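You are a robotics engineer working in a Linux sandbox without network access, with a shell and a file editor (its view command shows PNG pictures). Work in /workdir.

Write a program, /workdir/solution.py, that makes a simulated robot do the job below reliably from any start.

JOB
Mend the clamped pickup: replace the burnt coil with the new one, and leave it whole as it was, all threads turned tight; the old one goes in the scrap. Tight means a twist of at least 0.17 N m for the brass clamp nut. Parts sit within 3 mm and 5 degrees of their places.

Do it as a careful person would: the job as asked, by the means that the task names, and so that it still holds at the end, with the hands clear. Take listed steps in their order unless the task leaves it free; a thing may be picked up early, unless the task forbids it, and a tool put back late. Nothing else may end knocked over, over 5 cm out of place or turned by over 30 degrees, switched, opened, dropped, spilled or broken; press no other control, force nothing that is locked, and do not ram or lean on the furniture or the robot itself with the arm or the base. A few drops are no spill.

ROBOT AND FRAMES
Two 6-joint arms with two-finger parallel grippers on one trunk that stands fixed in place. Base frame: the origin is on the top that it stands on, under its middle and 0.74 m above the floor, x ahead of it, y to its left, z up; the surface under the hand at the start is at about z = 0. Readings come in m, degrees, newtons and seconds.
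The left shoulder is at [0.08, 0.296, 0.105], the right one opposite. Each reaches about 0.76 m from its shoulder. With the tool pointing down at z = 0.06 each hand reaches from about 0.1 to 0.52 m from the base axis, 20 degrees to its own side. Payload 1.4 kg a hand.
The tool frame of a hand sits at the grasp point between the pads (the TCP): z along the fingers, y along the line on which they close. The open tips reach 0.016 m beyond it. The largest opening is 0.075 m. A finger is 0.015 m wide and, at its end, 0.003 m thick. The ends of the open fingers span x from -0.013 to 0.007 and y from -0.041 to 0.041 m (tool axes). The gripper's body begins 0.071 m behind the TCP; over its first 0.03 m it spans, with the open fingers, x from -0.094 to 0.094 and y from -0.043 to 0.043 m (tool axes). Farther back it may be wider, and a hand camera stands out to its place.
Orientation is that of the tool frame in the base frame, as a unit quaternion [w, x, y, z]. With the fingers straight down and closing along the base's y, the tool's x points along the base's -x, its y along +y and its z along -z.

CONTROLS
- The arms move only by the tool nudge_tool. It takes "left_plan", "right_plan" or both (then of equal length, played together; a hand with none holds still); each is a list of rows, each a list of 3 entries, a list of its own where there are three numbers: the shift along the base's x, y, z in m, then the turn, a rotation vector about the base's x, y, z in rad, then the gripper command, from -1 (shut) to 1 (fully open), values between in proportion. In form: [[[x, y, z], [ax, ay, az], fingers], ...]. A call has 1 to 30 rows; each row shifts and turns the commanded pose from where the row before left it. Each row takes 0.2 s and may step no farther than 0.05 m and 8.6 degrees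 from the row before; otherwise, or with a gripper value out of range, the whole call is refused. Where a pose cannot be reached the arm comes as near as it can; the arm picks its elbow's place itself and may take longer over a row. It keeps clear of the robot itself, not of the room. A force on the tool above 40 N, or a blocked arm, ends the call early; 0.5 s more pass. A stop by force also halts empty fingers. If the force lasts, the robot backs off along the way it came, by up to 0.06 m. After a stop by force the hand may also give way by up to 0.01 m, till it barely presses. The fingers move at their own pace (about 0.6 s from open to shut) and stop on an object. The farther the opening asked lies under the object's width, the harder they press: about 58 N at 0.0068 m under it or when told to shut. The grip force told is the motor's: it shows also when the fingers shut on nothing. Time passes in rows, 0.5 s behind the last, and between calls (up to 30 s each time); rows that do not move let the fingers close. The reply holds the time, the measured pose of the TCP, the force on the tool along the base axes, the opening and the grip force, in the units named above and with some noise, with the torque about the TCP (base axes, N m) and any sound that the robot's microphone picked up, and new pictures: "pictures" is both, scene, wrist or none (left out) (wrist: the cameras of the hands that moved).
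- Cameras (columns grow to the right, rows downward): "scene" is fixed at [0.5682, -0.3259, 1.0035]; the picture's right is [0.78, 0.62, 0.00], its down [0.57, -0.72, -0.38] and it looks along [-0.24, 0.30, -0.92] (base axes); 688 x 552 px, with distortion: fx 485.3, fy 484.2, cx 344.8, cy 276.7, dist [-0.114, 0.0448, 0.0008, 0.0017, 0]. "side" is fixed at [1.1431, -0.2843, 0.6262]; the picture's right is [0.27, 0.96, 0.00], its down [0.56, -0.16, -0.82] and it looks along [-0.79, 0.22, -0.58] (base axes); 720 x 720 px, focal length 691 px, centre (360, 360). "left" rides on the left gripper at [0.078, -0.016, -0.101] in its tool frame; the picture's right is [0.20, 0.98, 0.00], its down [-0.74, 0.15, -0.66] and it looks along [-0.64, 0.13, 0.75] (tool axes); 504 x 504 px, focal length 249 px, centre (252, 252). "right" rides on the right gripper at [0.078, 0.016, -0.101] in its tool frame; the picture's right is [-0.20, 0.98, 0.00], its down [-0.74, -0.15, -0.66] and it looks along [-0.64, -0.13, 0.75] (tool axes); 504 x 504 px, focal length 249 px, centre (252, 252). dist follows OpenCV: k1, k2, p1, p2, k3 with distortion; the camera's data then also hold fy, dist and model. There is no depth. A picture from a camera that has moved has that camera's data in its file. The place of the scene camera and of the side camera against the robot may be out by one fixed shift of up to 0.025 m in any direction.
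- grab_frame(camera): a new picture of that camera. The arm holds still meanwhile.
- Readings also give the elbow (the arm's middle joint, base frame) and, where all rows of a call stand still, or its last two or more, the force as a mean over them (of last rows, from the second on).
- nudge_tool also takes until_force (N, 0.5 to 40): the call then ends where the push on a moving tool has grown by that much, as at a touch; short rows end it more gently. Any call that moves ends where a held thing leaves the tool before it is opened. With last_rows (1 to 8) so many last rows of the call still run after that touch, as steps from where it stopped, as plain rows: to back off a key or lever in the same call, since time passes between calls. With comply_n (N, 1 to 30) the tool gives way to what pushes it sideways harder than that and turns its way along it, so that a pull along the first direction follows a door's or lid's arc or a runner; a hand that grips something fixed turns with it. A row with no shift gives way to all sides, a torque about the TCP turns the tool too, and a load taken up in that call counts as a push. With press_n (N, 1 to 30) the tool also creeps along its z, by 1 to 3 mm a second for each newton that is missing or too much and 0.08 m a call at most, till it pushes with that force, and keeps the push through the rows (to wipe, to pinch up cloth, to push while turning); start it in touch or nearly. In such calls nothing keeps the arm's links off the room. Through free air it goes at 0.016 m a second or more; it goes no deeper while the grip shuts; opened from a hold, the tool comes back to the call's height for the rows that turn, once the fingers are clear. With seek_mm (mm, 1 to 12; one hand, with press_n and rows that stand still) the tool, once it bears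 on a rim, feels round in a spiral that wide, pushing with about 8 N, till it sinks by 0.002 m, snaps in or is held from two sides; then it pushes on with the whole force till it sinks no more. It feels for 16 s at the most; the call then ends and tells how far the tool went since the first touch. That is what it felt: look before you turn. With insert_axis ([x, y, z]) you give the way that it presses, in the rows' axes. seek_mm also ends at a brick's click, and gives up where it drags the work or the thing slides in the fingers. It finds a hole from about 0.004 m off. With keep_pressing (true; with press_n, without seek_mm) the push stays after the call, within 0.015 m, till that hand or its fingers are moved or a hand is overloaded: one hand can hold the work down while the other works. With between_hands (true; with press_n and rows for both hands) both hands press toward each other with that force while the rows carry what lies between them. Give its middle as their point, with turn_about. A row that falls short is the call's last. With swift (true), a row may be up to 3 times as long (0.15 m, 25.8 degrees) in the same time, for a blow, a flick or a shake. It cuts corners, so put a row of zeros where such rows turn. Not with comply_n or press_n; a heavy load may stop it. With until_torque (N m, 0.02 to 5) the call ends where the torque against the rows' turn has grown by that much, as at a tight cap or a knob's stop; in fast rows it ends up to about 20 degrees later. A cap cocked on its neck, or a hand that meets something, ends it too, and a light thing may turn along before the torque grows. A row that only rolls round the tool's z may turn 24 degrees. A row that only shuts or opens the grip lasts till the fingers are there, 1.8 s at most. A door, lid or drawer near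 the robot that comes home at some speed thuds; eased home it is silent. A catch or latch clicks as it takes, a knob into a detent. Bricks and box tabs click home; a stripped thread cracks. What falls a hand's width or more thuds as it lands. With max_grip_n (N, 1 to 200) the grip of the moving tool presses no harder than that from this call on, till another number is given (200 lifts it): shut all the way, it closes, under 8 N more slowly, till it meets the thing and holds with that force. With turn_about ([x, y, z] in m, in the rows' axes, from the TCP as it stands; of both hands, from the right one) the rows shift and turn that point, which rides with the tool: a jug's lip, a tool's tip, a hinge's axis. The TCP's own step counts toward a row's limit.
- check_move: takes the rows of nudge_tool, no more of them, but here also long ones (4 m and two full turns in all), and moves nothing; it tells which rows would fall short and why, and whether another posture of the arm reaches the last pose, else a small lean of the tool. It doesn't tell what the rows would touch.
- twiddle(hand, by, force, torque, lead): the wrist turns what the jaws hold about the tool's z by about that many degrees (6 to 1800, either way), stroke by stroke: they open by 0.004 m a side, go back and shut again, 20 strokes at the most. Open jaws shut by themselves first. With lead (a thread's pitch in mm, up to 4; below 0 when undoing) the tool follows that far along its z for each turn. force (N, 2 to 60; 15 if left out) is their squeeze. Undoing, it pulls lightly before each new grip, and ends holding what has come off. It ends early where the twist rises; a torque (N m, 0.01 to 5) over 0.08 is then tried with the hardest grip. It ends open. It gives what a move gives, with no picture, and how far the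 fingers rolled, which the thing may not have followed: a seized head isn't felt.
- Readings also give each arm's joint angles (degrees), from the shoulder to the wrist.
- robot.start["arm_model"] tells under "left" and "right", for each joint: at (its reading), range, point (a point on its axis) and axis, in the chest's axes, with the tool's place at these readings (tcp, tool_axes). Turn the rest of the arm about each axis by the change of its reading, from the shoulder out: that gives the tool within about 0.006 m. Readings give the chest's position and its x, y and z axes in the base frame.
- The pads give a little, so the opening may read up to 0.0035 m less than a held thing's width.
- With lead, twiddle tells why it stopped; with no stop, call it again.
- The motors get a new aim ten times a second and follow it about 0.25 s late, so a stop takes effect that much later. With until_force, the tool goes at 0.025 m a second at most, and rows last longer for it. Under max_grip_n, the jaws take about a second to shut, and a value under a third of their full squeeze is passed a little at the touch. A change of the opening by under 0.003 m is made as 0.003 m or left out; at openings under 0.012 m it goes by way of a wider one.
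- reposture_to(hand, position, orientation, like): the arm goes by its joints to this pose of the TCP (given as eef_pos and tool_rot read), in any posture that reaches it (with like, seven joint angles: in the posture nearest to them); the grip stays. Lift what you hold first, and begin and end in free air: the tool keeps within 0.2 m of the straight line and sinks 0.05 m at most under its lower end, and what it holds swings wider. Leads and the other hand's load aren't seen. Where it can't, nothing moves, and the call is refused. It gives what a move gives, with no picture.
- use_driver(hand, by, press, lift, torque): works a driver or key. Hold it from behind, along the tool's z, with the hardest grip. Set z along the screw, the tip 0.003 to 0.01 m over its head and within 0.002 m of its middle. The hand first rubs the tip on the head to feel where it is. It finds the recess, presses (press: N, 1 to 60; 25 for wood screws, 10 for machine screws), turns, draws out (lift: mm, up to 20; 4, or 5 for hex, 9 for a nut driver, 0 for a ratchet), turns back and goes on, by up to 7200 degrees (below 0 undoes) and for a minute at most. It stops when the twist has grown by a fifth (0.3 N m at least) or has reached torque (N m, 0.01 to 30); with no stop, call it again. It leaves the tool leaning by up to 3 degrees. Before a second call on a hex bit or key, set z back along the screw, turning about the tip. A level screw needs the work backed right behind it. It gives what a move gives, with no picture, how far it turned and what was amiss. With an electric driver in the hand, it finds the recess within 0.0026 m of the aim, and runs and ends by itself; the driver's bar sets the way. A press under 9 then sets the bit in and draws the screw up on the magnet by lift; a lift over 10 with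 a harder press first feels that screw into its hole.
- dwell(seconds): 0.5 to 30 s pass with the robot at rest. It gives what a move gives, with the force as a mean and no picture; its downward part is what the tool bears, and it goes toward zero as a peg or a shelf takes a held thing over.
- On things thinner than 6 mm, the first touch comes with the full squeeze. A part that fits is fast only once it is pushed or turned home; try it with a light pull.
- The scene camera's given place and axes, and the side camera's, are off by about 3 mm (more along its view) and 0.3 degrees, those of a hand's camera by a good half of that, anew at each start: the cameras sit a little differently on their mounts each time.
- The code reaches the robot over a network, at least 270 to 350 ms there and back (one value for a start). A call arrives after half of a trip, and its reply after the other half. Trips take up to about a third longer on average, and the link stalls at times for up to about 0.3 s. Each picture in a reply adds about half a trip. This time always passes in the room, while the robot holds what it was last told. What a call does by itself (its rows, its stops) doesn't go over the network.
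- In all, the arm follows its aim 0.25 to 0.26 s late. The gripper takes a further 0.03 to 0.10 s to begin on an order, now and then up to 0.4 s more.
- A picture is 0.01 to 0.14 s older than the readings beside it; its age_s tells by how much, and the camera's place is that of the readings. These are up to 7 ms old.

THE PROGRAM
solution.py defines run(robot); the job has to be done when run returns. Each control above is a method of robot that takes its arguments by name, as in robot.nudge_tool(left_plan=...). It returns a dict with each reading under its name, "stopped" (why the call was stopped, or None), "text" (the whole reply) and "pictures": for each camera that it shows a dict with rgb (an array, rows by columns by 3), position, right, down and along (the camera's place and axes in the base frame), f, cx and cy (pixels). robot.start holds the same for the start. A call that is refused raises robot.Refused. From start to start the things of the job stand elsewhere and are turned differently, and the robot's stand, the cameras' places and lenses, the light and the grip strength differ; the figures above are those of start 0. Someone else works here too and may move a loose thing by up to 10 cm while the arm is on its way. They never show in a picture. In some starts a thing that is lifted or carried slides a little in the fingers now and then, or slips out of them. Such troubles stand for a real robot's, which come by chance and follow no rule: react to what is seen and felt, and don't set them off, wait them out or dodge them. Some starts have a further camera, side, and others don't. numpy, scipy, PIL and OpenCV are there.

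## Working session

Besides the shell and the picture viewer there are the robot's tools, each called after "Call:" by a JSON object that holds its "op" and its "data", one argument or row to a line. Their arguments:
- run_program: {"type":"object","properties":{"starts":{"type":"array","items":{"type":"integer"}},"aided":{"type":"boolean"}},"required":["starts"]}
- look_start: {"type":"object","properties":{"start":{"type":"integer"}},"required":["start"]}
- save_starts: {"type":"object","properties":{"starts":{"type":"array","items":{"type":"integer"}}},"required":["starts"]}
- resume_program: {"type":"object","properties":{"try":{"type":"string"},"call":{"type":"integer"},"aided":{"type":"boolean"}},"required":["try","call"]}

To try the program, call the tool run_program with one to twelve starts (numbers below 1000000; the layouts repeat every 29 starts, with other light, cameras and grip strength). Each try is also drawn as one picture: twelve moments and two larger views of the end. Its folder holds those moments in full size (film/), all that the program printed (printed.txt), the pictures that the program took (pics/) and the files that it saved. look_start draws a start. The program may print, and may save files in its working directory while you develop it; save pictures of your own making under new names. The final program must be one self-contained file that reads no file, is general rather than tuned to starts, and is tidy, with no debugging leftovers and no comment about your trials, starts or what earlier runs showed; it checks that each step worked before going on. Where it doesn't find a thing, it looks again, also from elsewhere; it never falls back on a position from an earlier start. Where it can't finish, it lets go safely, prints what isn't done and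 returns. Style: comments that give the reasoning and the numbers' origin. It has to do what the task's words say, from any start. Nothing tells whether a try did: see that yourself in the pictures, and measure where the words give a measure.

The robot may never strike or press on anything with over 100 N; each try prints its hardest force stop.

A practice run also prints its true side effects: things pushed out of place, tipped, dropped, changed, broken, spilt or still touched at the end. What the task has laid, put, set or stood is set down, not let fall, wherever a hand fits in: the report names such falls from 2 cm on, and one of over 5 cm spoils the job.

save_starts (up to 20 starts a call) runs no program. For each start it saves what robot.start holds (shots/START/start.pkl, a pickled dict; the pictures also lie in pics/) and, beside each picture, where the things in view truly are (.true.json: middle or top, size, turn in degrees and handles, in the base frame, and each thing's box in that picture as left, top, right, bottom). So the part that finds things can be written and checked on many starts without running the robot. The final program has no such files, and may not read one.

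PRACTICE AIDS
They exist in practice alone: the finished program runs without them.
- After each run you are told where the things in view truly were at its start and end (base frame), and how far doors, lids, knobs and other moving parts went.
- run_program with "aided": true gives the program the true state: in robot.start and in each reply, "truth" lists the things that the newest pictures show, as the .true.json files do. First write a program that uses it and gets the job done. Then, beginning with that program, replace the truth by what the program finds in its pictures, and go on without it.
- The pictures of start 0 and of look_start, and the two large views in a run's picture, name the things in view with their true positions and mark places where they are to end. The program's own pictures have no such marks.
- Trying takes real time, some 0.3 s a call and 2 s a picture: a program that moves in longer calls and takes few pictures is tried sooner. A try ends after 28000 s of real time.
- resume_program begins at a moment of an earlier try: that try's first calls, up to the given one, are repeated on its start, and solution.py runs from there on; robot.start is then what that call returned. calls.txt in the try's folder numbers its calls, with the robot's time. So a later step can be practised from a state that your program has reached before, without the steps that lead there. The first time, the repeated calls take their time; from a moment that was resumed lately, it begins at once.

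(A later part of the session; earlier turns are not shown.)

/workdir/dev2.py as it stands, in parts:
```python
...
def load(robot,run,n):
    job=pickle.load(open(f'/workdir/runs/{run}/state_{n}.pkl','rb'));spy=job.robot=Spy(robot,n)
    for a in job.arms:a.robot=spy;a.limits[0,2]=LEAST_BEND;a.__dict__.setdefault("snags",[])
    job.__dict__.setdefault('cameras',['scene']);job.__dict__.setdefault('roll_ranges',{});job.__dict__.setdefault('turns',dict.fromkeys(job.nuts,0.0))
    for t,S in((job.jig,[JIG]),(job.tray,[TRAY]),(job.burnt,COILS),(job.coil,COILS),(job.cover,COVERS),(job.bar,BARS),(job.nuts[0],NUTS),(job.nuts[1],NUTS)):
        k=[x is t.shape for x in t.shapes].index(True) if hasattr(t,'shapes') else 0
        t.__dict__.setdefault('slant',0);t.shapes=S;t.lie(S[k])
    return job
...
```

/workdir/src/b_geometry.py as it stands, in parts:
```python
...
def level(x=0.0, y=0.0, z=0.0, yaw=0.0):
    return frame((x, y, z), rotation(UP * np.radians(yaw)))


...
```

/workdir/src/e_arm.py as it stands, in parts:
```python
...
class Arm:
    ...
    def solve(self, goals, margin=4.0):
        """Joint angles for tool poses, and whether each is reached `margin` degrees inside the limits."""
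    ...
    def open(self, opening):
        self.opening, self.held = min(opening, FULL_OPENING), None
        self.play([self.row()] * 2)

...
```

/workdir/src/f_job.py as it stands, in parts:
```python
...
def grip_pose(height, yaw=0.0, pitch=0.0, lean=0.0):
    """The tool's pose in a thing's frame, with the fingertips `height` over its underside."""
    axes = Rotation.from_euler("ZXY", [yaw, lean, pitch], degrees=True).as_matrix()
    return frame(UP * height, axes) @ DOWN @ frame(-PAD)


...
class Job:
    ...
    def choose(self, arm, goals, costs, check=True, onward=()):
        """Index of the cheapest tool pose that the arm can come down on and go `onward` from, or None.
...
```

```bash
cd /workdir && sed -n 421,1000p src/f_job.py
```

```text
        arm.move(lifted(arm.pose, 0.05))
        arm.open(part.width + PLAY)
        part.pose = frame(shift) @ part.pose

    def take(self, arm, thing):
        self.clasp(arm, thing)
        arm.held, arm.grasp, thing.astray = thing, inv(thing.grip), False
        self.lift(arm)

    def lift(self, arm):
        """Draw the held thing straight up, slowly for as long as it is on the pins or studs."""
        thing, start = arm.held, arm.pose
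        place = self.fitted.pop(thing, None)
        stuck = arm.move(lifted(start, thing.entry + 0.004), stride=0.005, bound=True)
        view = arm.look()
        self.see_held(arm, view)
        if place is not None:
            standing = self.jig.pose
            if stuck or not self.see(arm, view, self.jig, near=True) or tilt_of(self.jig.pose) > 2:
                arm.move(start, stride=0.005)  # the jig may have come along: set it back
                arm.open(thing.width + PLAY)
                self.jig.pose, self.fitted[thing] = standing, place
                raise Mishap(f"the {thing.name} did not come off")

    def touch_down(self, arm, goal, snag=0.0, force=6):
        """Lower the tool onto `goal`, or till it bears there or `snag` over it.

        The joints' friction can feign a touch, so a stop anywhere else is passed with more force.
        """
        for more in (0, 3, 6):
            arm.move(lifted(goal, -0.003), stride=0.003, until_force=force + more)
            left = arm.pose[2, 3] - goal[2, 3]
            if left < 0.003 or abs(left - snag) < 0.002:
                break

    def let_go(self, arm, rise=0.04):
        thing = arm.held
        thing.pose = arm.pose @ arm.grasp
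        arm.open(thing.width + PLAY)
        back = arm.pose @ level(z=-rise / 2)
        arm.move(back, lifted(back, rise / 2), stride=0.015)

    def pick_place(self, arm, taker, tools):
        """A free place close by for the held thing, and if it can be, where the `taker` reaches it with an upright hand.

        The arm has to have room for the tool poses, which are given in the place's frame.
        """
        thing, shoulder = arm.held, taker.pivots[0, :2]
        away = (arm.pose @ arm.grasp)[:2, 3] - shoulder
        near = shoulder + away * min(1, EASY_REACH / norm(away))
        places = self.free_places(thing, near, yaw_of(thing.pose), 0.1 * (len(tools) > 1))[:1800]
        if thing.round:
            places = [turned(place, yaw) for place in places[:300] for yaw in (0, -60, 60)]
        index = None
        if places:
            places, points = np.array(places), hand_points(thing.width + PLAY)
            handy = [taker.solve(places @ grip_pose(0.002, yaw), 12)[1] for yaw in (0, 180)]
            costs = np.arange(len(places)) / 100 + 100 * ~(handy[0] | handy[1])
            for goals in (places @ tool for tool in tools):
                room = self.headroom(np.array([moved(goal, points[points[:, 2] < -0.02]) for goal in goals]), thing).min(axis=1)
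                costs += np.where(arm.solve(goals)[1], 50 * (room < 0.004), np.inf)
            index = self.choose(arm, places @ tools[0], costs, onward=[inv(tools[0]) @ tool for tool in tools[1:]])
        if index is None:
            raise Mishap(f"there is no room for the {thing.name}")
        return places[index]

    def park(self, arm, taker, later=()):
        """Set the held thing down, where the hand has room for the `later` poses too.

        One that is held on its side is leaned well past its balance, so that it comes to lie flat.
        """
        thing, lie = arm.held, np.eye(4)
        if thing.sideways:
            lie = frame((0, thing.height / 2, 0), rotation([np.radians(50), 0, 0])) @ level(y=thing.width / 2)
        place = self.pick_place(arm, taker, [lie @ inv(arm.grasp), *later])
        arm.travel(lifted(place, 0.025) @ lie @ inv(arm.grasp), TRAVEL)
        self.see_held(arm, arm.look())
        self.touch_down(arm, place @ lie @ inv(arm.grasp))
        self.let_go(arm, 0.07 if thing.sideways else 0.04)
        if thing.sideways:
            thing.lie(thing.shapes[0])
            thing.pose, thing.astray = place, True
        elif not self.see(arm, arm.look(), thing, near=True):
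            thing.pose = None

    def turn_over(self, arm):
        """Right the held, overturned cover by two quarter turns, standing it on its end in between.

        Close over the bench, the gripper's body allows a slant of 40 degrees.
        """
        cover, yaw = arm.held, 180 * (arm.grasp[0, 0] > 0)
        flat, tall = cover.height / 2, cover.length / 2
        turns = [((flat, -40), (tall, 50)), ((tall, -50), (flat, 40))]
        self.park(arm, arm, [grip_pose(height, yaw, pitch) for turn in turns for height, pitch in turn])
        if cover.pose is None:
            raise Mishap("the cover is not where it was put")
        place, pitch = levelled(cover.pose), 0

        def swing(height, start, end):
            if arm.move(*(place @ grip_pose(height, yaw, angle) for angle in np.linspace(start, end, 13))):
                raise Mishap("the hand was stopped while turning the cover")

        self.lose(cover)  # however this ends, it has to be looked at afresh
        for (start, first), (end, last) in turns:
            swing(tall, pitch, first)
            arm.settle(place @ grip_pose(start, yaw, first), 0.001)
            if abs(arm.shut(GRIP) - cover.width) > 0.004:
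                raise Mishap("the fingers missed the cover")
            swing(tall + 0.015, first, last)
            arm.settle(place @ grip_pose(end + 0.008, yaw, last), 0.001)
            self.touch_down(arm, place @ grip_pose(end, yaw, last))
            arm.open(cover.width + PLAY)
            pitch = last
        arm.move(lifted(arm.pose, 0.05))
        cover.lie(COVER)
        cover.pose = place

    def gets_at(self, arm, thing):
        if self.best_grip(arm, thing, check=False) is None:
            return False
        self.make_way(arm)
        return self.best_grip(arm, thing) is not None

    def fetch(self, arm, thing):
        """Get a loose thing upright into an upright hand. One that lies far off or the wrong way up takes several grips."""
        for _ in range(6):
            if thing.pose is None:
                self.find(thing)
            # The other arm helps where the thing lies close to its base, or nearer to it and cannot be taken upright.
            grip = self.best_grip(arm, thing, check=False)
            roomy = norm(thing.pose[:2, 3] - self.other(arm).pivots[0, :2]) > ELBOW_ROOM + 0.05
            first = arm if roomy and grip is not None and is_square(grip) else self.nearer_arm(thing)
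            helper = next((one for one in (first, self.other(first)) if self.gets_at(one, thing)), None)
            if helper is None:
                break
            self.take(helper, thing)
            if helper is arm and thing.upright and is_square(thing.grip):
                return
            if helper is arm and thing.shape is OVERTURNED_COVER:
                self.turn_over(arm)
            else:
                self.park(helper, arm)
        thing.pose = None
        raise Mishap(f"the {thing.name} is out of reach")

    # ------------------------------------------------------------ the jig

    def overlook(self, roll=0):
        """A picture of the whole jig from the working hand, with the wrist rolled about so far."""
        self.make_way(self.arm)
        goals = [self.jig.pose @ grip_pose(0.11, yaw) for yaw in range(0, 360, 30)]
        index = self.choose(self.arm, goals, abs(self.arm.solve(goals)[0][:, 5] - roll) / 30)
        if index is None:
            raise Mishap("the jig is out of reach")
        self.arm.travel(goals[index], TRAVEL)
        return self.arm.look()

    def survey(self):
        """Find the jig, and learn the nearer arm's errors from pictures of it in the poses it will work in."""
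        if self.surveyed:
            return
        if self.jig.pose is None:
            self.find(self.jig)
        from_afar = self.jig.pose
        arm = self.arm = self.nearer_arm(self.jig)
        arm.calibrated = False
        for near in (False, True):
            view = self.overlook()
            if not self.see(arm, view, self.jig, near):
                self.jig.pose = None
                raise Mishap("the jig is not where it seemed to be")
            sightings = [(arm.read_pose, arm.angles, inv(arm.pose) @ self.jig.pose)]
            self.jig.pose = arm.calibrate(sightings)
        pictures = [(view, sightings[0])]
        for nut in self.nuts:
            low, high = self.roll_range(nut)
            for yaw in (low, (low + high) / 2, high):
                arm.travel(self.over_nut(nut, yaw, 0.022), 0.09)
                view = arm.look()
                if self.see(arm, view, self.jig, near=False):
                    sightings.append((arm.read_pose, arm.angles, inv(arm.pose) @ self.jig.pose))
                    pictures.append((view, sightings[-1]))
                    self.jig.pose = arm.calibrate(sightings)
        if len(sightings) < 3:
            raise Mishap("the jig shows too poorly")
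        self.surveyed = arm.calibrated = True
        for view, (read_pose, angles, _) in pictures:
            view.pose = arm.corrected(read_pose, angles, arm.offsets) @ arm.mount
        self.bench_views = [view for view, _ in pictures]
        self.relocate(self.jig, self.jig.pose)
        shift = self.jig.pose[:3, 3] - from_afar[:3, 3]
        if norm(shift) < 0.035:
            self.scene_shift += shift

    def over_nut(self, nut, yaw, rise):
        """The tool's pose for holding a nut that is `rise` over its seat."""
        return frame(moved(self.jig.pose, nut.seat[:3, 3])) @ lifted(nut_grip(nut, yaw), rise)

    def free_headings(self, nut, place):
        """The widest run of tool headings over a nut that the arm's joints, base and mast allow."""
        arm = self.arm
        away = (place - arm.pivots[0]) * [1, 1, 0]
        yaws = np.degrees(np.arctan2(away[1], away[0])) + steps(110, 10)
        nearer = frame(-0.005 * (away / norm(away) + UP))  # the command may have to lead the hand by so much
        goals = np.array([nearer @ self.over_nut(nut, yaw, 0) for yaw in yaws])
        good = arm.solve(goals, 10)[1]
        if good.any() and not arm.is_clear(*goals[good]):
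            blocked = [reached and not arm.is_clear(goal) for goal, reached in zip(goals, good)]
            good &= np.convolve(blocked, np.ones(3), "same") == 0  # stay a step off where it is blocked
        runs = [run for run in np.split(np.arange(len(yaws)), np.flatnonzero(np.diff(good)) + 1) if good[run[0]]]
        return yaws[max(runs, key=len, default=[])]

    def roll_range(self, nut):
        """The first and last heading of a stroke. Close to the arm's base, a hand that leans outward rolls farther."""
        place = moved(self.jig.pose, nut.seat[:3, 3])
        if nut not in self.roll_ranges or norm(place - self.roll_ranges[nut][0]) > 0.004:
            runs = {}
            for nut.slant in (0, 10, 15, 20):
                runs[nut.slant] = self.free_headings(nut, place)
                if len(runs[nut.slant]) > 8:
                    break
            nut.slant, yaws = max(runs.items(), key=lambda entry: len(entry[1]))
            self.note("say", "roll", {slant: len(run) for slant, run in runs.items()})
            if len(yaws) < 3:
                raise Mishap("there is no room to turn a nut")
            self.roll_ranges[nut] = place, yaws[0], yaws[-1]
        return self.roll_ranges[nut][1:]

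    def rise_of(self, nut):
        return self.fitted[nut][2, 3] - nut.seat[2, 3]

    def sweep(self, nut, start, end, lead=0.0, step=8.0, **options):
        """Roll about the nut's axis, following its thread if `lead` is given; returns whether it was cut short."""
        yaws = np.linspace(start, end, 2 + int(abs(end - start) / step))
        rise = self.rise_of(nut)
        return self.arm.move(*(self.over_nut(nut, yaw, rise + lead * (yaw - start) / 360) for yaw in yaws[1:]), **options)

    def straddle(self, nut, end):
        """Bring the open fingers down beside a nut at one end of the roll range, which is returned."""
        arm = self.arm
        self.make_way(arm)
        arm.opening = nut.width + PLAY
        for _ in range(4):
            before, yaws = self.jig.pose, self.roll_range(nut)
            arm.travel(self.over_nut(nut, yaws[end], 0.025), 0.09)
            self.see_fitted(arm.look(), nut)
            if abs(moved(self.jig.pose, nut.seat[:3, 3]) - moved(before, nut.seat[:3, 3])).max() < 0.008:
                arm.settle(self.over_nut(nut, yaws[end], self.rise_of(nut)), 0.002)
                return yaws
        raise Mishap("the jig does not hold still in the pictures")

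    def grip_nut(self, nut, yaw, force):
        self.arm.settle(self.over_nut(nut, yaw, self.rise_of(nut)), 0.001)
        if abs(self.arm.shut(force) - 0.023) > 0.003:  # 22.3 mm over its flats, 24 mm over its corners
            raise Mishap("the fingers missed the nut")

    def unscrew(self, nut):
        """Turn a nut left till it is free, and hold it.

        The turns are counted, with one to spare. Pictures give its rise only to within about
        2 mm, but they tell if the fingers have been slipping.
        """
        turns, free = self.turns, THREAD_LENGTH / PITCH
        turns[nut] = min(turns[nut], free - 0.5)
        low, high = self.straddle(nut, 0)
        for _ in range(100):
            self.see_fitted(self.arm.look(), nut)
            turns[nut] = min(turns[nut], self.rise_of(nut) / PITCH + 4)
            self.grip_nut(nut, low, GRIP if turns[nut] > 1 else FULL_GRIP)
            if turns[nut] >= free + 1:
                self.arm.held, self.arm.grasp = nut, inv(nut_grip(nut))
                return
            if self.sweep(nut, low, high, PITCH * (turns[nut] < free - 0.5), bound=True):
                raise Mishap("the nut does not turn")
            turns[nut] += (high - low) / 360
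            self.arm.open(nut.width + PLAY)
            if self.sweep(nut, high, low):
                raise Mishap("the hand was stopped over the nut")
        raise Mishap("the nut does not come off")

    def run_down(self, nut):
        """Turn a nut right till it is about a turn short of the bar; pressed at one end alone, the bar would tip."""
        turns, jams = self.turns, 0
        low, high = self.straddle(nut, 1)
        for _ in range(100):
            self.see_fitted(self.arm.look(), nut)
            # The thread may catch late, and then the picture knows better than the count.
            turns[nut] = max(turns[nut], self.rise_of(nut) / PITCH - 1)
            self.note("say", "rise", self.rise_of(nut) * 1000, turns[nut])
            if turns[nut] < 1.1:
                return
            end = max(low, high - 360 * (turns[nut] - 1))
            self.grip_nut(nut, high, GRIP)
            if self.sweep(nut, high, end, PITCH, bound=True, until_torque=0.2):
                end, jams = self.heading(low), jams + 1
                if turns[nut] < 2.5:
                    turns[nut] = 1
            turns[nut] -= (high - end) / 360
            self.arm.open(nut.width + PLAY)
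            if self.sweep(nut, end, high):
                raise Mishap("the hand was stopped over the nut")
            if jams > 4:
                break
        self.take_off(nut)  # a nut that binds is started afresh, not forced
        raise Mishap("the nut does not run down its thread")

    def heading(self, low):
        return low + (yaw_of(self.arm.pose @ DOWN) - low + 45) % 360 - 45

    def draw_up(self, nut):
        """Give a nut up to a third of a turn; returns whether it got tight."""
        low, high = self.straddle(nut, 1)
        low = max(low, high - 112)
        self.note("say", "rise", self.rise_of(nut) * 1000)
        self.grip_nut(nut, high, FULL_GRIP)
        tight = False
        # The robot's stop on torque lets go of the twist, so the rest is wound up step by step and read.
        if self.sweep(nut, high, low, PITCH, 4, bound=True, until_torque=0.15):
            for yaw in np.arange(self.heading(low), low, -3):
                self.sweep(nut, yaw, yaw - 3, bound=True)
                tight = self.arm.reading("wrist_torque")[2] > TIGHT - 0.05 and self.twist() > TIGHT
                if tight:
                    break
        self.arm.open(nut.width + PLAY)
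        self.arm.move(lifted(self.arm.pose, 0.025))
        return tight

    def tighten(self):
        """Draw the nuts up in turn, till one after the other has been found tight."""
        found_tight = 0
        for visit in range(50):
            found_tight = found_tight + 1 if self.draw_up(self.nuts[visit % 2]) else 0
            if found_tight == 3:
                break
        if found_tight < 3 or max(map(self.rise_of, self.nuts)) > 4 * PITCH:
            raise Mishap("the nuts are not tight on the bar")

    def twist(self):
        """The torque against a right-hand turn, as the mean of a few noisy readings."""
        torques = []
        for _ in range(3):
            self.arm.play([self.arm.row()])
            torques.append(self.arm.reading("wrist_torque")[2])
        return np.mean(torques)

    def take_off(self, part):
        if part not in self.fitted:  # it was dropped, and has only to be out of the way
            if part.pose is None:
                self.find(part)
            if not self.jig.lies_under(part.pose, 0.02):
                return
            self.fetch(self.arm, part)
        elif part.round:
            self.unscrew(part)
            self.lift(self.arm)
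        else:
            self.take(self.arm, part)
        self.park(self.arm, self.arm)

    def line_up(self, part, seat, height, within):
        """Hold the part `height` over its seat, judged by pictures that show both it and the jig."""
        arm = self.arm
        for _ in range(6):
            arm.settle(self.jig.pose @ lifted(seat, height) @ inv(arm.grasp), within / 2)
            error = self.misplacement(part, seat)
            if np.hypot(*error[:2]) + abs(error[5]) * (part.length - part.width) / 2 < within:
                break

    def misplacement(self, part, seat):
        view = self.arm.look()
        self.see_held(self.arm, view)
        self.see_jig(view)
        self.note("error", untwist(inv(self.jig.pose @ seat) @ part.pose))
        return untwist(inv(self.jig.pose @ seat) @ part.pose)

    def bring_over(self, part):
        """Carry the held part over its place on the jig, and return that place."""
        arm = self.arm
        yaws = range(0, 360, 15) if part.round else (0, 180)
        seats = [turned(lifted(part.seat, THREAD_LENGTH * part.round), yaw) for yaw in yaws]
        for _ in range(4):
            goals = [self.jig.pose @ lifted(seat, STUD_TOP + 0.012 - seat[2, 3]) @ inv(arm.grasp) for seat in seats]
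            if part.round:  # with the jig lying across the picture, all of it shows
                low, high = self.roll_range(part)
                costs = [abs((inv(self.jig.pose) @ goal)[0, 0]) + 2 * ((yaw_of(goal @ DOWN) - low) % 360 > high - low)
                         for goal in goals]
            else:
                costs = np.multiply(yaws, part is not self.coil)
            index = self.choose(arm, goals, costs)
            if index is None:
                raise Mishap(f"the {part.name} cannot be held over the jig")
            arm.travel(goals[index], TRAVEL)
            if norm(self.misplacement(part, seats[index])[:2]) < 0.01:
                return seats[index]
        raise Mishap("the jig does not hold still in the pictures")

    def slip_on(self, part, seat):
        """Lower the held part onto its seat. After a miss, aim a little to each side in turn."""
        arm = self.arm
        entry = part.entry - THREAD_LENGTH * part.round
        aims = 0.0008 * np.array([(0, 0)] * 3 + [(1, 0), (-1, 0), (0, 1), (0, -1), (2, 0), (-2, 0), (0, 2), (0, -2)])
        error = np.zeros(2)
        for misses, aim in enumerate(aims):
            self.line_up(part, seat @ level(*error + aim), entry + 0.0045, 0.001 if part is self.cover else 0.0006)
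            height = (inv(self.jig.pose @ seat) @ part.pose)[2, 3]
            self.touch_down(arm, lifted(arm.pose, -height), entry, 6 + 0.4 * misses)
            height = self.misplacement(part, seat)[2]
            if height < 0.003:
                return
            # Pictures err mostly along the line of sight. A part that has missed stands at a known height, which tells how far.
            if abs(height - entry) < 0.0025:
                sight = moved(inv(part.pose) @ arm.pose, arm.mount[:3, 3])
                error = sight[:2] / sight[2] * (height - entry)
            arm.move(lifted(arm.pose, entry + 0.0045 - height), stride=0.005)
        raise Mishap(f"the {part.name} does not go on")

    def sits(self, part):
        """Whether a picture shows the part on its seat; a nut may be anywhere on its thread."""
        place = self.see_fitted(self.arm.look(), part)
        if place is None:
            return False
        x, y, z = place[:3, 3] - part.seat[:3, 3]
        askew = 0 if part.round else max(abs(wrapped(yaw_of(place), 180)), tilt_of(place))
        return np.hypot(x, y) < 0.0027 and z < 0.0027 + THREAD_LENGTH * part.round and askew < 4

    def put_on(self, part):
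        if part not in self.fitted:
            self.fetch(self.arm, part)
            seat = self.bring_over(part)
            self.slip_on(part, seat)
            self.let_go(self.arm, 0.02)
            self.fitted[part] = seat
            if part.round:
                self.turns[part] = THREAD_LENGTH / PITCH
            if not self.sits(part):
                self.lose(part)
                raise Mishap(f"the {part.name} does not sit right")
        if part.round:
            self.run_down(part)

    # ------------------------------------------------------------ the scrap tray

    def into_tray(self, arm, tray):
        """The tool pose that holds the burnt coil lowest in a tray at that pose.

        A far tray is reached only with the hand slanted outward, over the near rim.
        """
        away = tray[:2, 3] - arm.pivots[0, :2]
        bearing = np.degrees(np.arctan2(away[1], away[0])) - yaw_of(tray)
        hand, inside = hand_points(self.burnt.width + PLAY), TRAY[0].size / 2 - 0.003
        shifts = grid(steps(0.05, 0.006), steps(0.03, 0.006), 0).reshape(-1, 1, 3)
        goals, costs = [], []
        for slant, roll in grid(np.arange(0, 81, 10), steps(120, 15)).reshape(-1, 2):
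            tool = frame(axes=Rotation.from_euler("ZYZ", [bearing, -slant, roll], degrees=True).as_matrix()) @ DOWN
            tool = frame(-(tool @ arm.grasp)[:3, 3]) @ tool
            coil, points = moved(tool @ arm.grasp, self.burnt.corners()) + shifts, moved(tool, hand) + shifts
            spare = (inside - abs(coil[..., :2])).min(axis=(1, 2))
            beneath = np.where((inside - abs(points[..., :2])).min(axis=2) > 0.008, TRAY_FLOOR, TRAY_RIM + 0.003)
            heights = np.maximum(TRAY_FLOOR - coil[..., 2].min(), (beneath - points[..., 2]).max(axis=1))
            for index in np.flatnonzero(spare > 0.003):
                goals.append(tray @ frame(shifts[index, 0] + UP * heights[index]) @ tool)
                costs.append(heights[index] / 0.01 + slant / 40 + 0.015 / spare[index])
        index = self.choose(arm, goals, np.array(costs))
        if index is None:
            self.tray.pose = None
            raise Mishap("the scrap tray is out of reach")
        return goals[index]

    def scrap(self):
        """Lay the burnt coil in the tray, and see that it is there."""
        coil, tray = self.burnt, self.tray
        if tray.pose is None:
            self.find(tray)
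        if coil.pose is None:
            self.find(coil)
        if tray.lies_under(coil.pose, -coil.width / 2):
            return
        arm = self.nearer_arm(tray)
        self.fetch(arm, coil)
        for look in range(5):
            # The fixed cameras may put the tray beyond reach, so the first look is from 4 cm nearer.
            away = np.r_[tray.pose[:2, 3] - arm.pivots[0, :2], 0]
            before = tray.pose if look else frame(-0.04 * away / norm(away)) @ tray.pose
            goal = self.into_tray(arm, before)
            arm.travel(*arm.drawn_in([lifted(goal, 0.04 if look else 0.07)]), TRAVEL)
            view = arm.look()
            self.see_held(arm, view)
            if not self.see(arm, view, tray, near=look > 0):
                tray.pose = None
                raise Mishap("the scrap tray is not where it was")
            if look and norm(tray.pose[:3, 3] - before[:3, 3]) < 0.008:
                break
        goal = tray.pose @ inv(before) @ goal
        above, goal = arm.drawn_in([lifted(goal, 0.025), goal])
        arm.settle(above, 0.002)
        self.touch_down(arm, goal, force=9)  # friction shows more in a long arm
        self.let_go(arm, 0.07)
        view = arm.look()
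        self.see(arm, view, tray, near=True)
        floor = moved(tray.pose, grid(steps(0.066, 0.003), steps(0.046, 0.003), 0.012).reshape(-1, 3))
        area = np.nansum(view.share(scorched, floor)) * 0.003 ** 2
        self.note("say", "area", area / (coil.length * coil.width))
        if area < 0.3 * coil.length * coil.width:
            coil.pose = None
            raise Mishap("the burnt coil is not in the scrap tray")

    # ------------------------------------------------------------ the whole job

    def clear_hands(self):
        """Let go of what is not being carried, and rise straight up."""
        for arm in self.arms:
            if not arm.held and arm.opening == 0:
                arm.open(max(arm.reading("gripper_width"), NUT[0].size[0]) + PLAY)
            pose = arm.pose
            if pose[2, 3] < TRAVEL - 0.01:
                arm.move(*arm.drawn_in([lifted(pose, TRAVEL - pose[2, 3])]), stride=0.01)

    def trace(self, part):
        """Look on and around the jig for a part that went astray. Even on its seat it counts as loose."""
        for roll in (0, -90, 90):  # the fingers hide a part of each picture
            view = self.overlook(roll)
            self.see_jig(view)
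            part.pose = self.jig.pose @ lifted(part.seat, THREAD_LENGTH * (part in self.nuts))
            if self.see_fallen(self.arm, view, part):
                return
            part.pose = None

    def recover(self):
        """After a mishap: get the hands free and empty, and make sure of the jig and of what was dropped."""
        self.clear_hands()
        self.roll_ranges.clear()
        if self.jig.pose is None:
            self.surveyed = False
            self.find(self.jig)
        for arm in self.arms:
            if arm.held:
                self.park(arm, arm)
        self.survey()
        for part in self.parts:
            if part.astray and part.pose is None:
                self.trace(part)

    def attempt(self, step, *parts):
        for earlier in range(TRIES):
            try:
                if earlier:
                    self.recover()
                return step(*parts)
            except (Mishap, self.robot.Refused) as mishap:
                self.note("say", "MISHAP", mishap)
                if earlier == TRIES - 1:
                    raise
                print(f"Trying again: {mishap}.")

    def steps(self):
        return [("finding the jig", self.survey),
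                *((f"taking off the {part.name}", self.take_off, part) for part in (*self.nuts, self.bar, self.cover, self.burnt)),
                *((f"fitting the {part.name}", self.put_on, part) for part in (self.coil, self.cover, self.bar, *self.nuts)),
                ("tightening the nuts", self.tighten), ("scrapping the burnt coil", self.scrap)]

    def withdraw(self):
        """Empty the hands gently and take them back to where they started."""
        for arm in self.arms:
            with suppress(Mishap, self.robot.Refused):
                self.clear_hands()
                if arm.held:
                    self.park(arm, arm)
            with suppress(Mishap, self.robot.Refused):
                if arm.held:  # there is no better place for it than straight below
                    self.touch_down(arm, lifted(arm.pose, -(arm.pose @ arm.grasp)[2, 3]))
                    self.let_go(arm)
                arm.go_home(TRAVEL + 0.02)


def run(robot):
    job = Job(robot)
    steps = job.steps()
    try:
        while steps:
            job.attempt(*steps[0][1:])
```

```bash
cd /workdir && tail -90 runs/051_start241/calls.txt | tr '\n' ';'; ls runs/051_start241/pics | grep png | tail -30 | tr '\n' ' '
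```

```text
320 676.5 s nudge_tool;321 676.8 s grab_frame;322 677.5 s check_move;323 679.2 s nudge_tool;324 679.5 s grab_frame;325 681.3 s nudge_tool;326 683.5 s nudge_tool;327 685.8 s nudge_tool;328 686.1 s grab_frame;329 686.8 s grab_frame;330 688.3 s check_move;331 691.0 s nudge_tool;332 691.3 s grab_frame;333 694.7 s nudge_tool;334 696.1 s nudge_tool;335 698.0 s nudge_tool;336 698.3 s grab_frame;337 699.0 s check_move;338 701.6 s nudge_tool;339 702.0 s grab_frame;340 702.6 s check_move;341 704.1 s nudge_tool;342 704.4 s grab_frame;343 706.2 s nudge_tool;344 707.4 s nudge_tool;345 709.6 s nudge_tool;346 711.5 s nudge_tool;347 711.8 s grab_frame;348 712.5 s grab_frame;349 714.0 s check_move;350 717.3 s nudge_tool;351 717.6 s grab_frame;352 720.8 s nudge_tool;353 723.1 s nudge_tool;354 725.0 s nudge_tool;355 725.3 s grab_frame;356 726.0 s check_move;357 729.0 s nudge_tool;358 729.4 s grab_frame;359 730.1 s check_move;360 731.7 s nudge_tool;361 732.1 s grab_frame;362 733.8 s nudge_tool;363 736.5 s nudge_tool;364 738.1 s nudge_tool;365 738.5 s grab_frame;366 739.1 s grab_frame;367 740.5 s check_move;368 743.9 s nudge_tool;369 744.2 s grab_frame;370 747.5 s nudge_tool;371 749.0 s nudge_tool;372 750.8 s nudge_tool;373 751.1 s grab_frame;374 751.8 s grab_frame;375 753.2 s check_move;376 753.7 s check_move;377 757.2 s nudge_tool;378 757.5 s grab_frame;379 759.7 s check_move;380 761.1 s nudge_tool;381 761.5 s grab_frame;382 763.2 s nudge_tool;383 764.5 s nudge_tool;384 765.7 s nudge_tool;385 767.9 s nudge_tool;386 769.8 s nudge_tool;387 770.1 s grab_frame;388 770.7 s check_move;389 772.9 s nudge_tool;390 774.5 s nudge_tool;391 774.9 s check_move;392 778.1 s nudge_tool;393 778.5 s grab_frame;394 787.5 s check_move;395 787.9 s check_move;396 788.4 s check_move;397 788.9 s check_move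;398 789.4 s check_move;399 789.8 s check_move;400 790.3 s check_move;401 790.6 s check_move;402 791.1 s check_move;403 791.5 s check_move;404 792.0 s check_move;405 792.4 s check_move;406 792.8 s check_move;407 793.2 s check_move;408 795.7 s nudge_tool;409 798.5 s nudge_tool;336_left.png 343_left.png 349_left.png 353_left.png 354_scene.png 357_left.png 361_left.png 364_left.png 367_left.png 371_left.png 372_scene.png 375_left.png 379_left.png 382_left.png 385_left.png 390_left.png 391_scene.png 394_left.png 398_left.png 401_left.png 404_left.png 408_left.png 409_scene.png 412_left.png 416_left.png 417_scene.png 421_left.png 424_left.png 430_left.png 436_left.png 
```

```bash
cd /workdir && python3 - <<'EOF'
import cv2, numpy as np, json
d="runs/051_start241/pics/"
names=["416_left","421_left","424_left","430_left","436_left"]
tiles=[]
for n in names:
    im=cv2.imread(d+n+".png"); cv2.putText(im,n,(4,16),0,0.5,(0,255,255),1); tiles.append(im)
    j=json.load(open(d+n+".json")); print(n,{k:np.round(v,3).tolist() if isinstance(v,list) else v for k,v in j.items() if k in("position","along","right","down")})
tiles.append(cv2.resize(cv2.imread(d+"417_scene.png"),(504,504)))
cv2.imwrite("m241.png",np.vstack([np.hstack(tiles[:3]),np.hstack(tiles[3:])]))
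EOF
cat stub_resume.py; echo ------; cat stub_full.py; echo ------; cat dev2.py
```

```text
416_left {'position': [0.189, 0.097, 0.169], 'right': [0.972, 0.234, -0.014], 'down': [0.185, -0.728, 0.66], 'along': [0.144, -0.645, -0.751]}
421_left {'position': [0.108, -0.065, 0.174], 'right': [0.676, 0.737, -0.014], 'down': [0.566, -0.506, 0.65], 'along': [0.472, -0.448, -0.76]}
424_left {'position': [0.105, -0.075, 0.155], 'right': [0.676, 0.737, -0.004], 'down': [0.559, -0.508, 0.655], 'along': [0.481, -0.445, -0.756]}
430_left {'position': [0.104, -0.075, 0.152], 'right': [0.665, 0.747, -0.015], 'down': [0.57, -0.494, 0.656], 'along': [0.482, -0.445, -0.755]}
436_left {'position': [0.125, 0.236, 0.225], 'right': [0.277, 0.961, -0.008], 'down': [0.728, -0.204, 0.654], 'along': [0.627, -0.187, -0.756]}
import sys;sys.path.insert(0,'/workdir')
from dev2 import *
import json
def run(robot):
    s=os.getcwd().split('start')[-1];run,n,first,*last=json.load(open('/workdir/resume.json'))[s]
    full(robot,load(robot,run,n),first,*last)
------
import sys;sys.path.insert(0,'/workdir')
from dev2 import *
def run(robot): full(robot)
------
"""Development wrapper: logs, overlay pictures and state for resuming."""
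import sys,glob,types,pickle,time,os
sys.path.insert(0,'/workdir')
core=types.ModuleType('core');sys.modules['core']=core
for f in sorted(glob.glob('/workdir/src/[a-z]_*.py')): exec(compile(open(f).read(),f,'exec'),core.__dict__)
from core import *
del run
np.set_printoptions(precision=1,suppress=True,linewidth=200)
def vec(M): return np.r_[M[:3,3]*1000,np.degrees(rotation_vector(M))]
LOG=None
def log(*a):
    global LOG
    if LOG is None: LOG=open('log.txt','w',buffering=1)
    print(*a,file=LOG)
class Spy:
    def __init__(s,robot,n=0): s.r=robot;s.start=robot.start;s.n=n;s.truth=[];s.k=0
    def __getattr__(s,name):
        if name=='Refused': return s.r.Refused
        def f(**k):
            r=getattr(s.r,name)(**k);s.n+=1;s.truth=r.get('truth',s.truth);fr=sys._getframe(1);who=[]
            while fr and len(who)<4:
                if fr.f_code.co_name not in('play','move'): who.append(fr.f_code.co_name)
                fr=fr.f_back
            h=k.get('hand') or ('left' if 'left_plan' in k else 'right')
            if h+'_eef_pos' in r:
                extra=[x for x in r['text'].split('\n') if not x.startswith(('left_','right_','time_s','chest','left joints','right joints'))]
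                log(f"[{s.n}] {'<'.join(who[:3])} t={r['time_s']} {h[0]} p={np.array(r[h+'_eef_pos'])*1000} F={r[h+'_contact_force']} M={r[h+'_wrist_torque']} w={r[h+'_gripper_width']} j7={r[h+'_joint angles'][6]} el={r[h+'_joint angles'][3]}",*extra)
            elif name=='check_move' and 'short' in r['text']: log(f'[{s.n}] check',r['text'][:300])
            return r
        return f
def overlay(view,shape,M,z=2):
    im=cv2.resize(view.image.astype(np.uint8)[...,::-1],None,fx=z,fy=z,interpolation=cv2.INTER_CUBIC)
    P,_=outline_of(shape,M,view.pose[:3,3]);P=moved(M,P);ok=view.clear[view.cells(P)]>0
    for a in (view.pixels(P[ok])+.5)*z-.5: cv2.circle(im,tuple(np.round(a*16).astype(int).tolist()),14,(0,0,255),-1,cv2.LINE_AA,4)
    return im[:760]
def note(job,kind,*a):
    spy=job.robot;os.makedirs('dbg',exist_ok=True)
    if kind=='error': log('      error',np.r_[a[0][:3]*1000,np.degrees(a[0][3:])])
    elif kind=='map':
        (m,b),away,used=a;im=np.zeros(m.shape+(3,),np.uint8);im[m]=(0,160,0);im[b]=(80,40,160);im[~away]//=2;im[used]=255
        cv2.imwrite(f'dbg/{spy.n:04d}_map.png',cv2.resize(im[::-1,::-1],None,fx=3,fy=3,interpolation=cv2.INTER_NEAREST))
    elif kind=='say': log('     ',*a)
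    else:
        thing,view,pose,match=a
        log(f'   [{spy.n}] {kind} {thing.name}{"" if thing.upright else " SIDE" if thing.sideways else " OVER"} {match:.2f} at {pose[:3,3]*1000} yaw {yaw_of(pose):.1f} tilt {tilt_of(pose):.1f}'+(f' rel {vec(inv(job.jig.pose)@pose)}' if kind=='fitted' else ''))
        cv2.imwrite(f'dbg/{spy.n:04d}_{kind}_{thing.name.replace(" ","")}.jpg',overlay(view,job.jig_shape() if thing is job.jig else thing.shape,pose),[1,88])
Job.note=note
View.__getstate__=lambda s:{k:(v.astype(np.uint8) if k=='image' else v) for k,v in s.__dict__.items() if k not in('edge_maps','colours')}
def _set(s,d): s.__dict__.update(d);s.image=s.image.astype(np.float32)
View.__setstate__=_set
def save(job,tag=''):
    spy=job.robot;job.robot=None
    for a in job.arms:a.robot=None
    pickle.dump(job,open(f'state_{spy.n}.pkl','wb'));log(f'=== state {spy.n} {tag}');job.robot=spy
    for a in job.arms:a.robot=spy
def load(robot,run,n):
    job=pickle.load(open(f'/workdir/runs/{run}/state_{n}.pkl','rb'));spy=job.robot=Spy(robot,n)
    for a in job.arms:a.robot=spy;a.limits[0,2]=LEAST_BEND;a.__dict__.setdefault("snags",[])
    job.__dict__.setdefault('cameras',['scene']);job.__dict__.setdefault('roll_ranges',{});job.__dict__.setdefault('turns',dict.fromkeys(job.nuts,0.0))
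    for t,S in((job.jig,[JIG]),(job.tray,[TRAY]),(job.burnt,COILS),(job.coil,COILS),(job.cover,COVERS),(job.bar,BARS),(job.nuts[0],NUTS),(job.nuts[1],NUTS)):
        k=[x is t.shape for x in t.shapes].index(True) if hasattr(t,'shapes') else 0
        t.__dict__.setdefault('slant',0);t.shapes=S;t.lie(S[k])
    return job
def tell(job,*names):
    for t in job.robot.truth:
        if any(n in t['name'] for n in names): log('      truth',t['name'],t.get('centre'),t['yaw'],t.get('tilt'),t.get('size'))
def full(robot,job=None,first=0,last=99):
    job=job or Job(Spy(robot))
    try:
        for k,(name,step,*parts) in enumerate(job.steps()):
            if first<=k<=last: job.step=k;job.attempt(step,*parts);tell(job,'jig',*[p.name.split()[-1] for p in parts]);save(job,f'{k} {name}')
        print('done')
    except Exception as e:
        import traceback;log(traceback.format_exc());print('FAILED',name,repr(e))
    job.withdraw()
def inject(seed,p=0.4):
    """Practice only: let held parts fall at random moments."""
    rng=np.random.default_rng(seed);play=Arm.play;done=set()
    def f(arm,rows,**o):
        who=sys._getframe(2).f_code.co_name;job=f.job;key=(getattr(job,'step',0),)
        if arm.held and who=='travel' and key not in done and rng.random()<p:
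            done.add(key);k=int(rng.integers(1,len(rows)+1));play(arm,rows[:k],**o);log(f'DROP {arm.held.name} from',(arm.pose@arm.grasp)[:3,3]*1000)
            arm.opening=arm.held.width+0.008;play(arm,[arm.row()]*3);arm.opening=0;name=arm.held.name.split()[-1]
            try: return play(arm,[arm.row()]*4)
            finally: arm.robot.grab_frame(camera='scene');tell(job,name,'jig')
        return play(arm,rows,**o)
    Arm.play=f;return f
```

View /workdir/m241.png

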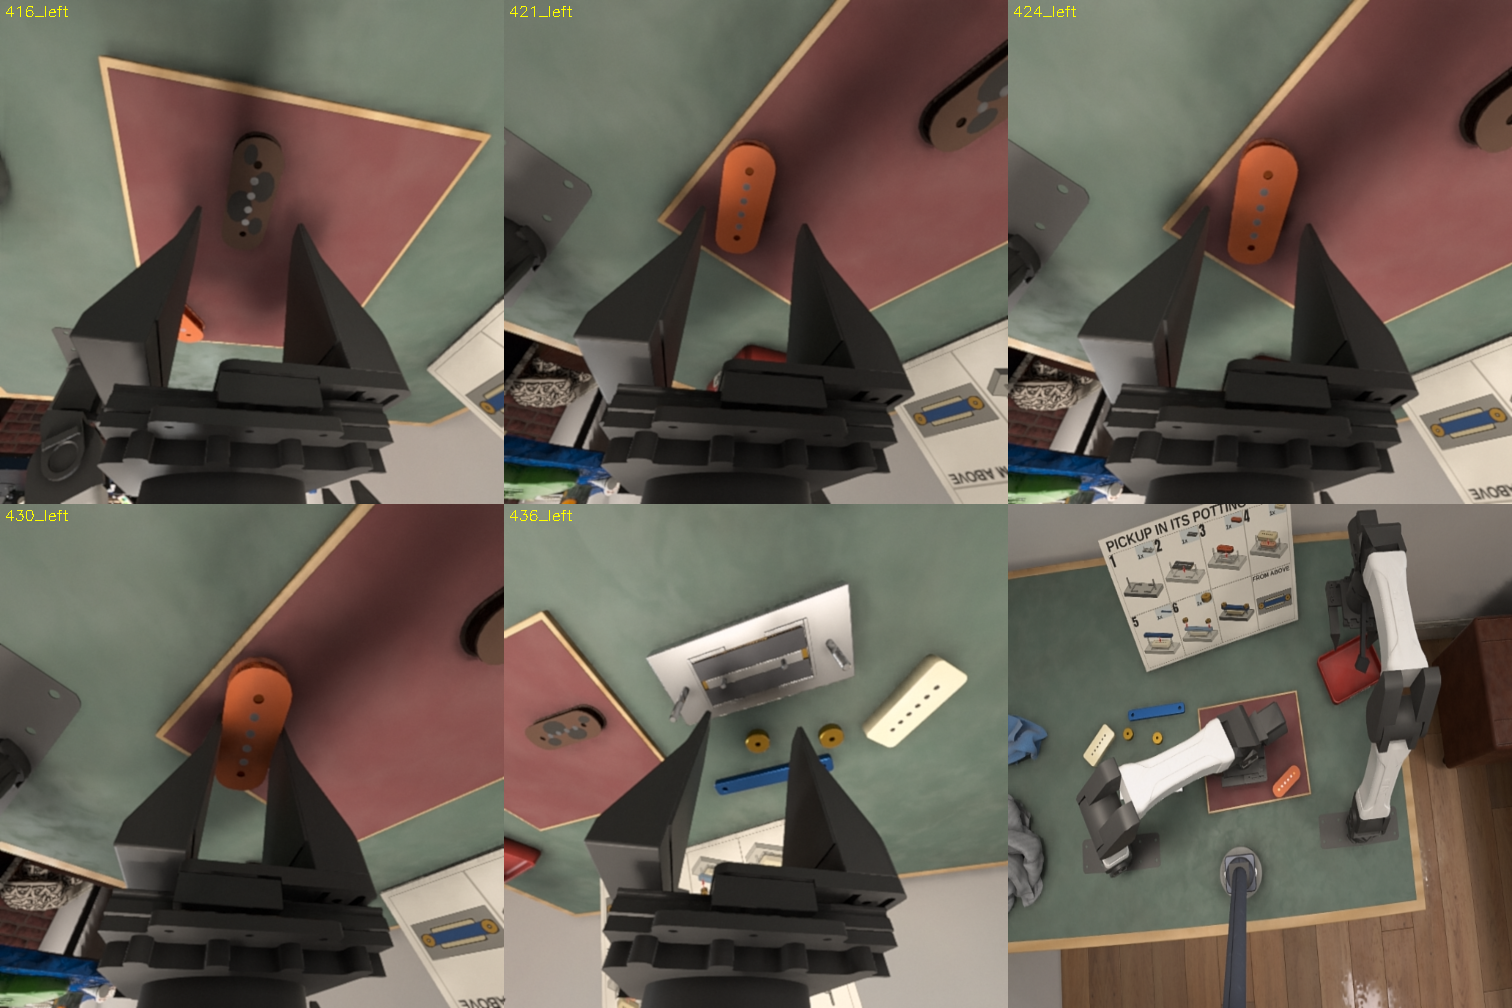

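Call:
{"op": "save_starts", "data": {
  "starts": [241]
}}

```text
shots/241: start.pkl, pics/000_scene.true.json, pics/000_right.true.json, pics/000_left.true.json, pics/000_side.true.json
```

```bash
cd /workdir && ls shots | tr '\n' ' '; tail -20 src/f_job.py; cat ed.py
```

```text
0 1 10 11 12 13 14 15 16 17 18 19 2 20 21 22 23 24 241 25 26 27 28 29 3 30 31 32 33 34 35 36 37 38 39 4 5 6 7 8 9                 if arm.held:
                    self.park(arm, arm)
            with suppress(Mishap, self.robot.Refused):
                if arm.held:  # there is no better place for it than straight below
                    self.touch_down(arm, lifted(arm.pose, -(arm.pose @ arm.grasp)[2, 3]))
                    self.let_go(arm)
                arm.go_home(TRAVEL + 0.02)


def run(robot):
    job = Job(robot)
    steps = job.steps()
    try:
        while steps:
            job.attempt(*steps[0][1:])
            steps.pop(0)
        print("The pickup is mended, and the burnt coil is in the scrap.")
    except Exception as trouble:  # whatever it was, the hands must not stay where they are
        print(f"Stopped: {trouble}. Not done: {', '.join(step[0] for step in steps)}.")
    job.withdraw()
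class Ed:
    def __init__(s,p): s.p=p; s.s=open(p).read()
    def rep(s,a,b,n=1):
        assert s.s.count(a)==n,(s.s.count(a),a)
        s.s=s.s.replace(a,b)
    def between(s,start,end,new):
        assert s.s.count(start)==1,(s.s.count(start),start)
        i=s.s.index(start); j=s.s.index(end,i+1) if end else len(s.s)
        s.s=s.s[:i]+new+s.s[j:]
    def __enter__(s): return s
    def __exit__(s,t,v,tb):
        if t is None: open(s.p,'w').write(s.s)
```

```bash
cd /workdir && cat > iktest.py <<'EOF'
import sys;sys.path.insert(0,'/workdir')
from dev2 import *
class R: pass
r=R(); r.start=pickle.load(open('shots/241/start.pkl','rb'))
job=Job(r); arm=job.arms[0]
print(arm.limits, arm.rest)
rng=np.random.default_rng(0)
bad=0;tot=0
for trial in range(60):
    arm.offsets=rng.normal(0,1.5,6)
    jig=level(0.203+rng.normal(0,.003),0.214+rng.normal(0,.003),0,-88+rng.normal(0,2))
    goals=[jig@grip_pose(0.11,yaw) for yaw in range(0,360,30)]
    for roll in (0,-90,90):
        i=job.choose(arm,goals,abs(arm.solve(goals)[0][:,5]-roll)/30,check=False)
        a4,r4=arm.solve(goals); a0,r0=arm.solve([goals[i]],0)
        tot+=1
        if not r0[0]:
            bad+=1
            if bad<5: print(roll,i,a4[i],r4[i],a0,r0)
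print(bad,tot)
a4,r4=arm.solve(goals);a0,r0=arm.solve(goals,0)
for k in range(12): print(k,a4[k],r4[k],a0[k],r0[k])
EOF
python3 iktest.py
```

```text
[[-148.  -88.   29.  -88.    2. -118.]
 [ 173.  118.  175.   88.  178.  118.]] [ 0.3 24.9 72.5 82.4 89.7  0.5]
0 180
0 [ 42.  -16.6 116.1  77.1  90.3 -46.5] True [ 42.  -16.6 116.1  77.1  90.3 -46.5] True
1 [ 37.  -13.7 114.1  76.2  90.3 -21.5] True [ 37.  -13.7 114.1  76.2  90.3 -21.5] True
2 [ 31.2 -12.8 113.3  76.   90.3   2.7] True [ 31.2 -12.8 113.3  76.   90.3   2.7] True
3 [ 25.4 -13.8 114.1  76.3  90.3  26.9] True [ 25.4 -13.8 114.1  76.3  90.3  26.9] True
4 [ 20.4 -16.7 116.2  77.1  90.3  51.9] True [ 20.4 -16.7 116.2  77.1  90.3  51.9] True
5 [ 17.4 -21.1 119.   78.6  90.3  78.9] True [ 17.4 -21.1 119.   78.6  90.3  78.9] True
6 [ 17.6 -26.1 121.9  80.7  90.3 109.1] True [ 17.6 -26.1 121.9  80.7  90.3 109.1] True
7 [ 20.2 -30.9 124.3  83.2  90.2 114. ] False [ 20.7 -30.8 124.2  83.1  90.2 118. ] False
8 [  37.8  -35.5  126.3   84.    89.8 -114. ] False [  37.7  -35.4  126.1   85.7   90.6 -118. ] False
9 [  41.8  -30.7  124.2   83.    90.4 -114. ] False [  41.4  -30.5  124.1   83.    90.4 -118. ] False
10 [  45.1  -26.   121.8   80.7   90.3 -103.5] True [  45.1  -26.   121.8   80.7   90.3 -103.5] True
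11 [ 45.2 -21.  119.   78.6  90.3 -73.4] True [ 45.2 -21.  119.   78.6  90.3 -73.4] True
```

```bash
cd /workdir && sed -n '/^def likely_poses/,$p' src/d_vision.py; cat runs/051_start241/pics/436_left.json
```

```text
def likely_poses(view, shape, guess, doubt, others=(), count=4):
    """Try a grid of poses within two standard deviations and keep those with most edges in place."""
    pixel = norm(guess[:3, 3] - view.pose[:3, 3]) / view.focal[0]
    step = max(3 * pixel, doubt[:2].min() / 9)
    shifts = grid(*map(steps, 2 * doubt[:3], (step, step, 2 * step))).reshape(-1, 3) @ guess[:3, :3].T
    turns = grid(*map(steps, 2 * doubt[3:], np.radians((7, 5, 3.5)))).reshape(-1, 3)
    points, directions = outline_of(shape, guess, view.pose[:3, 3], others)
    found = []
    for turn in turns if len(points) else ():
        pose = guess @ frame(axes=rotation(turn))
        few = slice(None, None, 1 + len(points) // 100)
        _, normals = view.trace(pose, points[few], directions[few])
        bins = np.rint(np.arctan2(normals[:, 1], normals[:, 0]) / np.pi * EDGE_DIRECTIONS).astype(int)
        rows, columns = view.cells(moved(pose, points[few]) + shifts[:, None])
        merit = view.edge_maps[bins % EDGE_DIRECTIONS, rows, columns].mean(axis=1)
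        found.append((merit.max(), frame(shifts[merit.argmax()]) @ pose))
    return [pose for _, pose in sorted(found, key=lambda pair: -pair[0])[:count]]


def fit(view, shape, start, guess, doubt, others=(), reaches=(6, 4, 3, 2, 1.5, 1.5)):
    """Pull a shape's edges onto the picture's; returns the pose and the share of edges that match."""
    pose = start
    for reach in reaches:
        points, directions = outline_of(shape, pose, view.pose[:3, 3], others)
        seen = view.clear[view.cells(moved(pose, points))] > 0
        if seen.sum() < max(15, 0.25 * len(points)):
            return pose, 0.0
        points = points[seen]
        pixels, normals = view.trace(pose, points, directions[seen])
        gaps, strength = view.nearest_edges(pixels, normals, reach)
        slopes = np.stack([np.sum((view.pixels(moved(pose @ twist(1e-5 * axis), points)) - pixels) * normals, axis=1)
                           for axis in np.eye(6)], axis=1) / 1e-5
        strayed, change = untwist(inv(guess) @ pose), np.zeros(6)
        for _ in range(6):
            weights = np.clip((strength - 8) / 30, 0, 1) / (1 + ((gaps - slopes @ change) / (0.3 * reach)) ** 2) ** 2
            change = np.linalg.solve(slopes.T * weights @ slopes + np.diag(doubt ** -2.0),
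                                     slopes.T @ (weights * gaps) - strayed / doubt ** 2)
        pose = pose @ twist(change)
    return pose, np.mean((abs(gaps - slopes @ change) < 1) & (strength > STRONG_EDGE))


def locate(view, shape, guess, doubt, others=()):
    starts = [guess] + likely_poses(view, shape, guess, doubt, others)
    return max((fit(view, shape, start, guess, doubt, others) for start in starts), key=lambda pair: pair[1])


def colour_match(view, thing, pose):
    """How much more of the thing's colour shows just inside its top rim than just outside."""
    block = thing.shape[0]
    inside, outside = (view.share(thing.colour, moved(pose, block.points + UP * block.top + gap * block.normals))
                       for gap in (-0.003, 0.005))
    return max(0, np.nansum(inside - outside)) / max(10, np.isfinite(inside - outside).sum())


def is_phantom(view, thing, pose, blocks):
    """Whether a fit lacks the thing's colour, or the blocks' edges that it should hide show through it."""
    eye = view.pose[:3, 3]
    top = grid(steps(thing.length / 2 - 0.003, 0.002), steps(thing.width / 2 - 0.003, 0.002), thing.height)
    top = moved(pose, top.reshape(-1, 3))
    # Glare can wash out all of a thing's colour, but against the blocks it may as well be theirs.
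    washed_out = np.median(view.image[view.cells(top)], axis=1) > GLARE
    washed_out &= ~np.any([block.hides(eye, 2 * top - eye, 0.004) for block in blocks], axis=0)
    hidden = np.any([block.hides(eye, top, 0.002) for block in blocks], axis=0)
    coloured = np.maximum(view.share(thing.colour, top), washed_out)[~hidden]
    if np.nansum(coloured) <= 0.2 * np.isfinite(coloured).sum():
        return True
    points, directions = outline_of(blocks, np.eye(4), eye)
    behind = np.any([block.hides(eye, points, -0.002) for block in placed(thing.shape, pose)], axis=0)
    behind &= view.clear[view.cells(points)] > 0
    if behind.sum() < 20:
        return False
    gaps, strength = view.nearest_edges(*view.trace(np.eye(4), points[behind], directions[behind]), 2)
    return np.mean((abs(gaps) < 1) & (strength > STRONG_EDGE)) > 0.5


def patches(view, thing, low, high, count, floor=0.0):
    """Level poses between two corners where a patch of the thing's size and colour lies at height `floor`."""
    cell, ring = 0.004, 0.014
    points = grid(np.arange(low[0], high[0], cell), np.arange(low[1], high[1], cell), floor + thing.height)[:, :, 0]
    foreign = np.nan_to_num(view.share(not_bench, points), nan=0.5).astype(np.float32)
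    own = np.nan_to_num(view.share(thing.colour, points), nan=0.2).astype(np.float32)
    window = grid(*[steps(thing.length / 2 + 2 * ring, cell)] * 2, 0)[:, :, 0]
    yaws, merits = np.arange(0, 1 if thing.round else 180, 7.5), []
    for yaw in yaws:
        outside = (abs(moved(level(yaw=-yaw), window))[..., :2] - [thing.length / 2, thing.width / 2]).max(axis=2)
        box, border = outside < 0, (outside > cell) & (outside < cell + ring)
        merits.append(cv2.filter2D(0.6 * own + 0.4 * foreign, -1, box / box.sum())
                      - cv2.filter2D(0.4 * own + 0.3 * foreign, -1, border / border.sum()))
    best, merit, found = np.argmax(merits, axis=0), np.max(merits, axis=0), []
    for _ in range(count):
        index = np.unravel_index(merit.argmax(), merit.shape)
        found.append((level(*points[index][:2], floor, yaws[best[index]]), merit[index]))
        merit[norm(points - points[index], axis=2) < 0.6 * thing.length] = -1
    return found


{"position": [0.1248, 0.2362, 0.2246], "right": [0.2767, 0.961, -0.0083], "down": [0.7284, -0.2041, 0.654], "along": [0.6268, -0.187, -0.7564], "f": 249.3, "cx": 252.0, "cy": 252.0, "age_s": 0.042}
```

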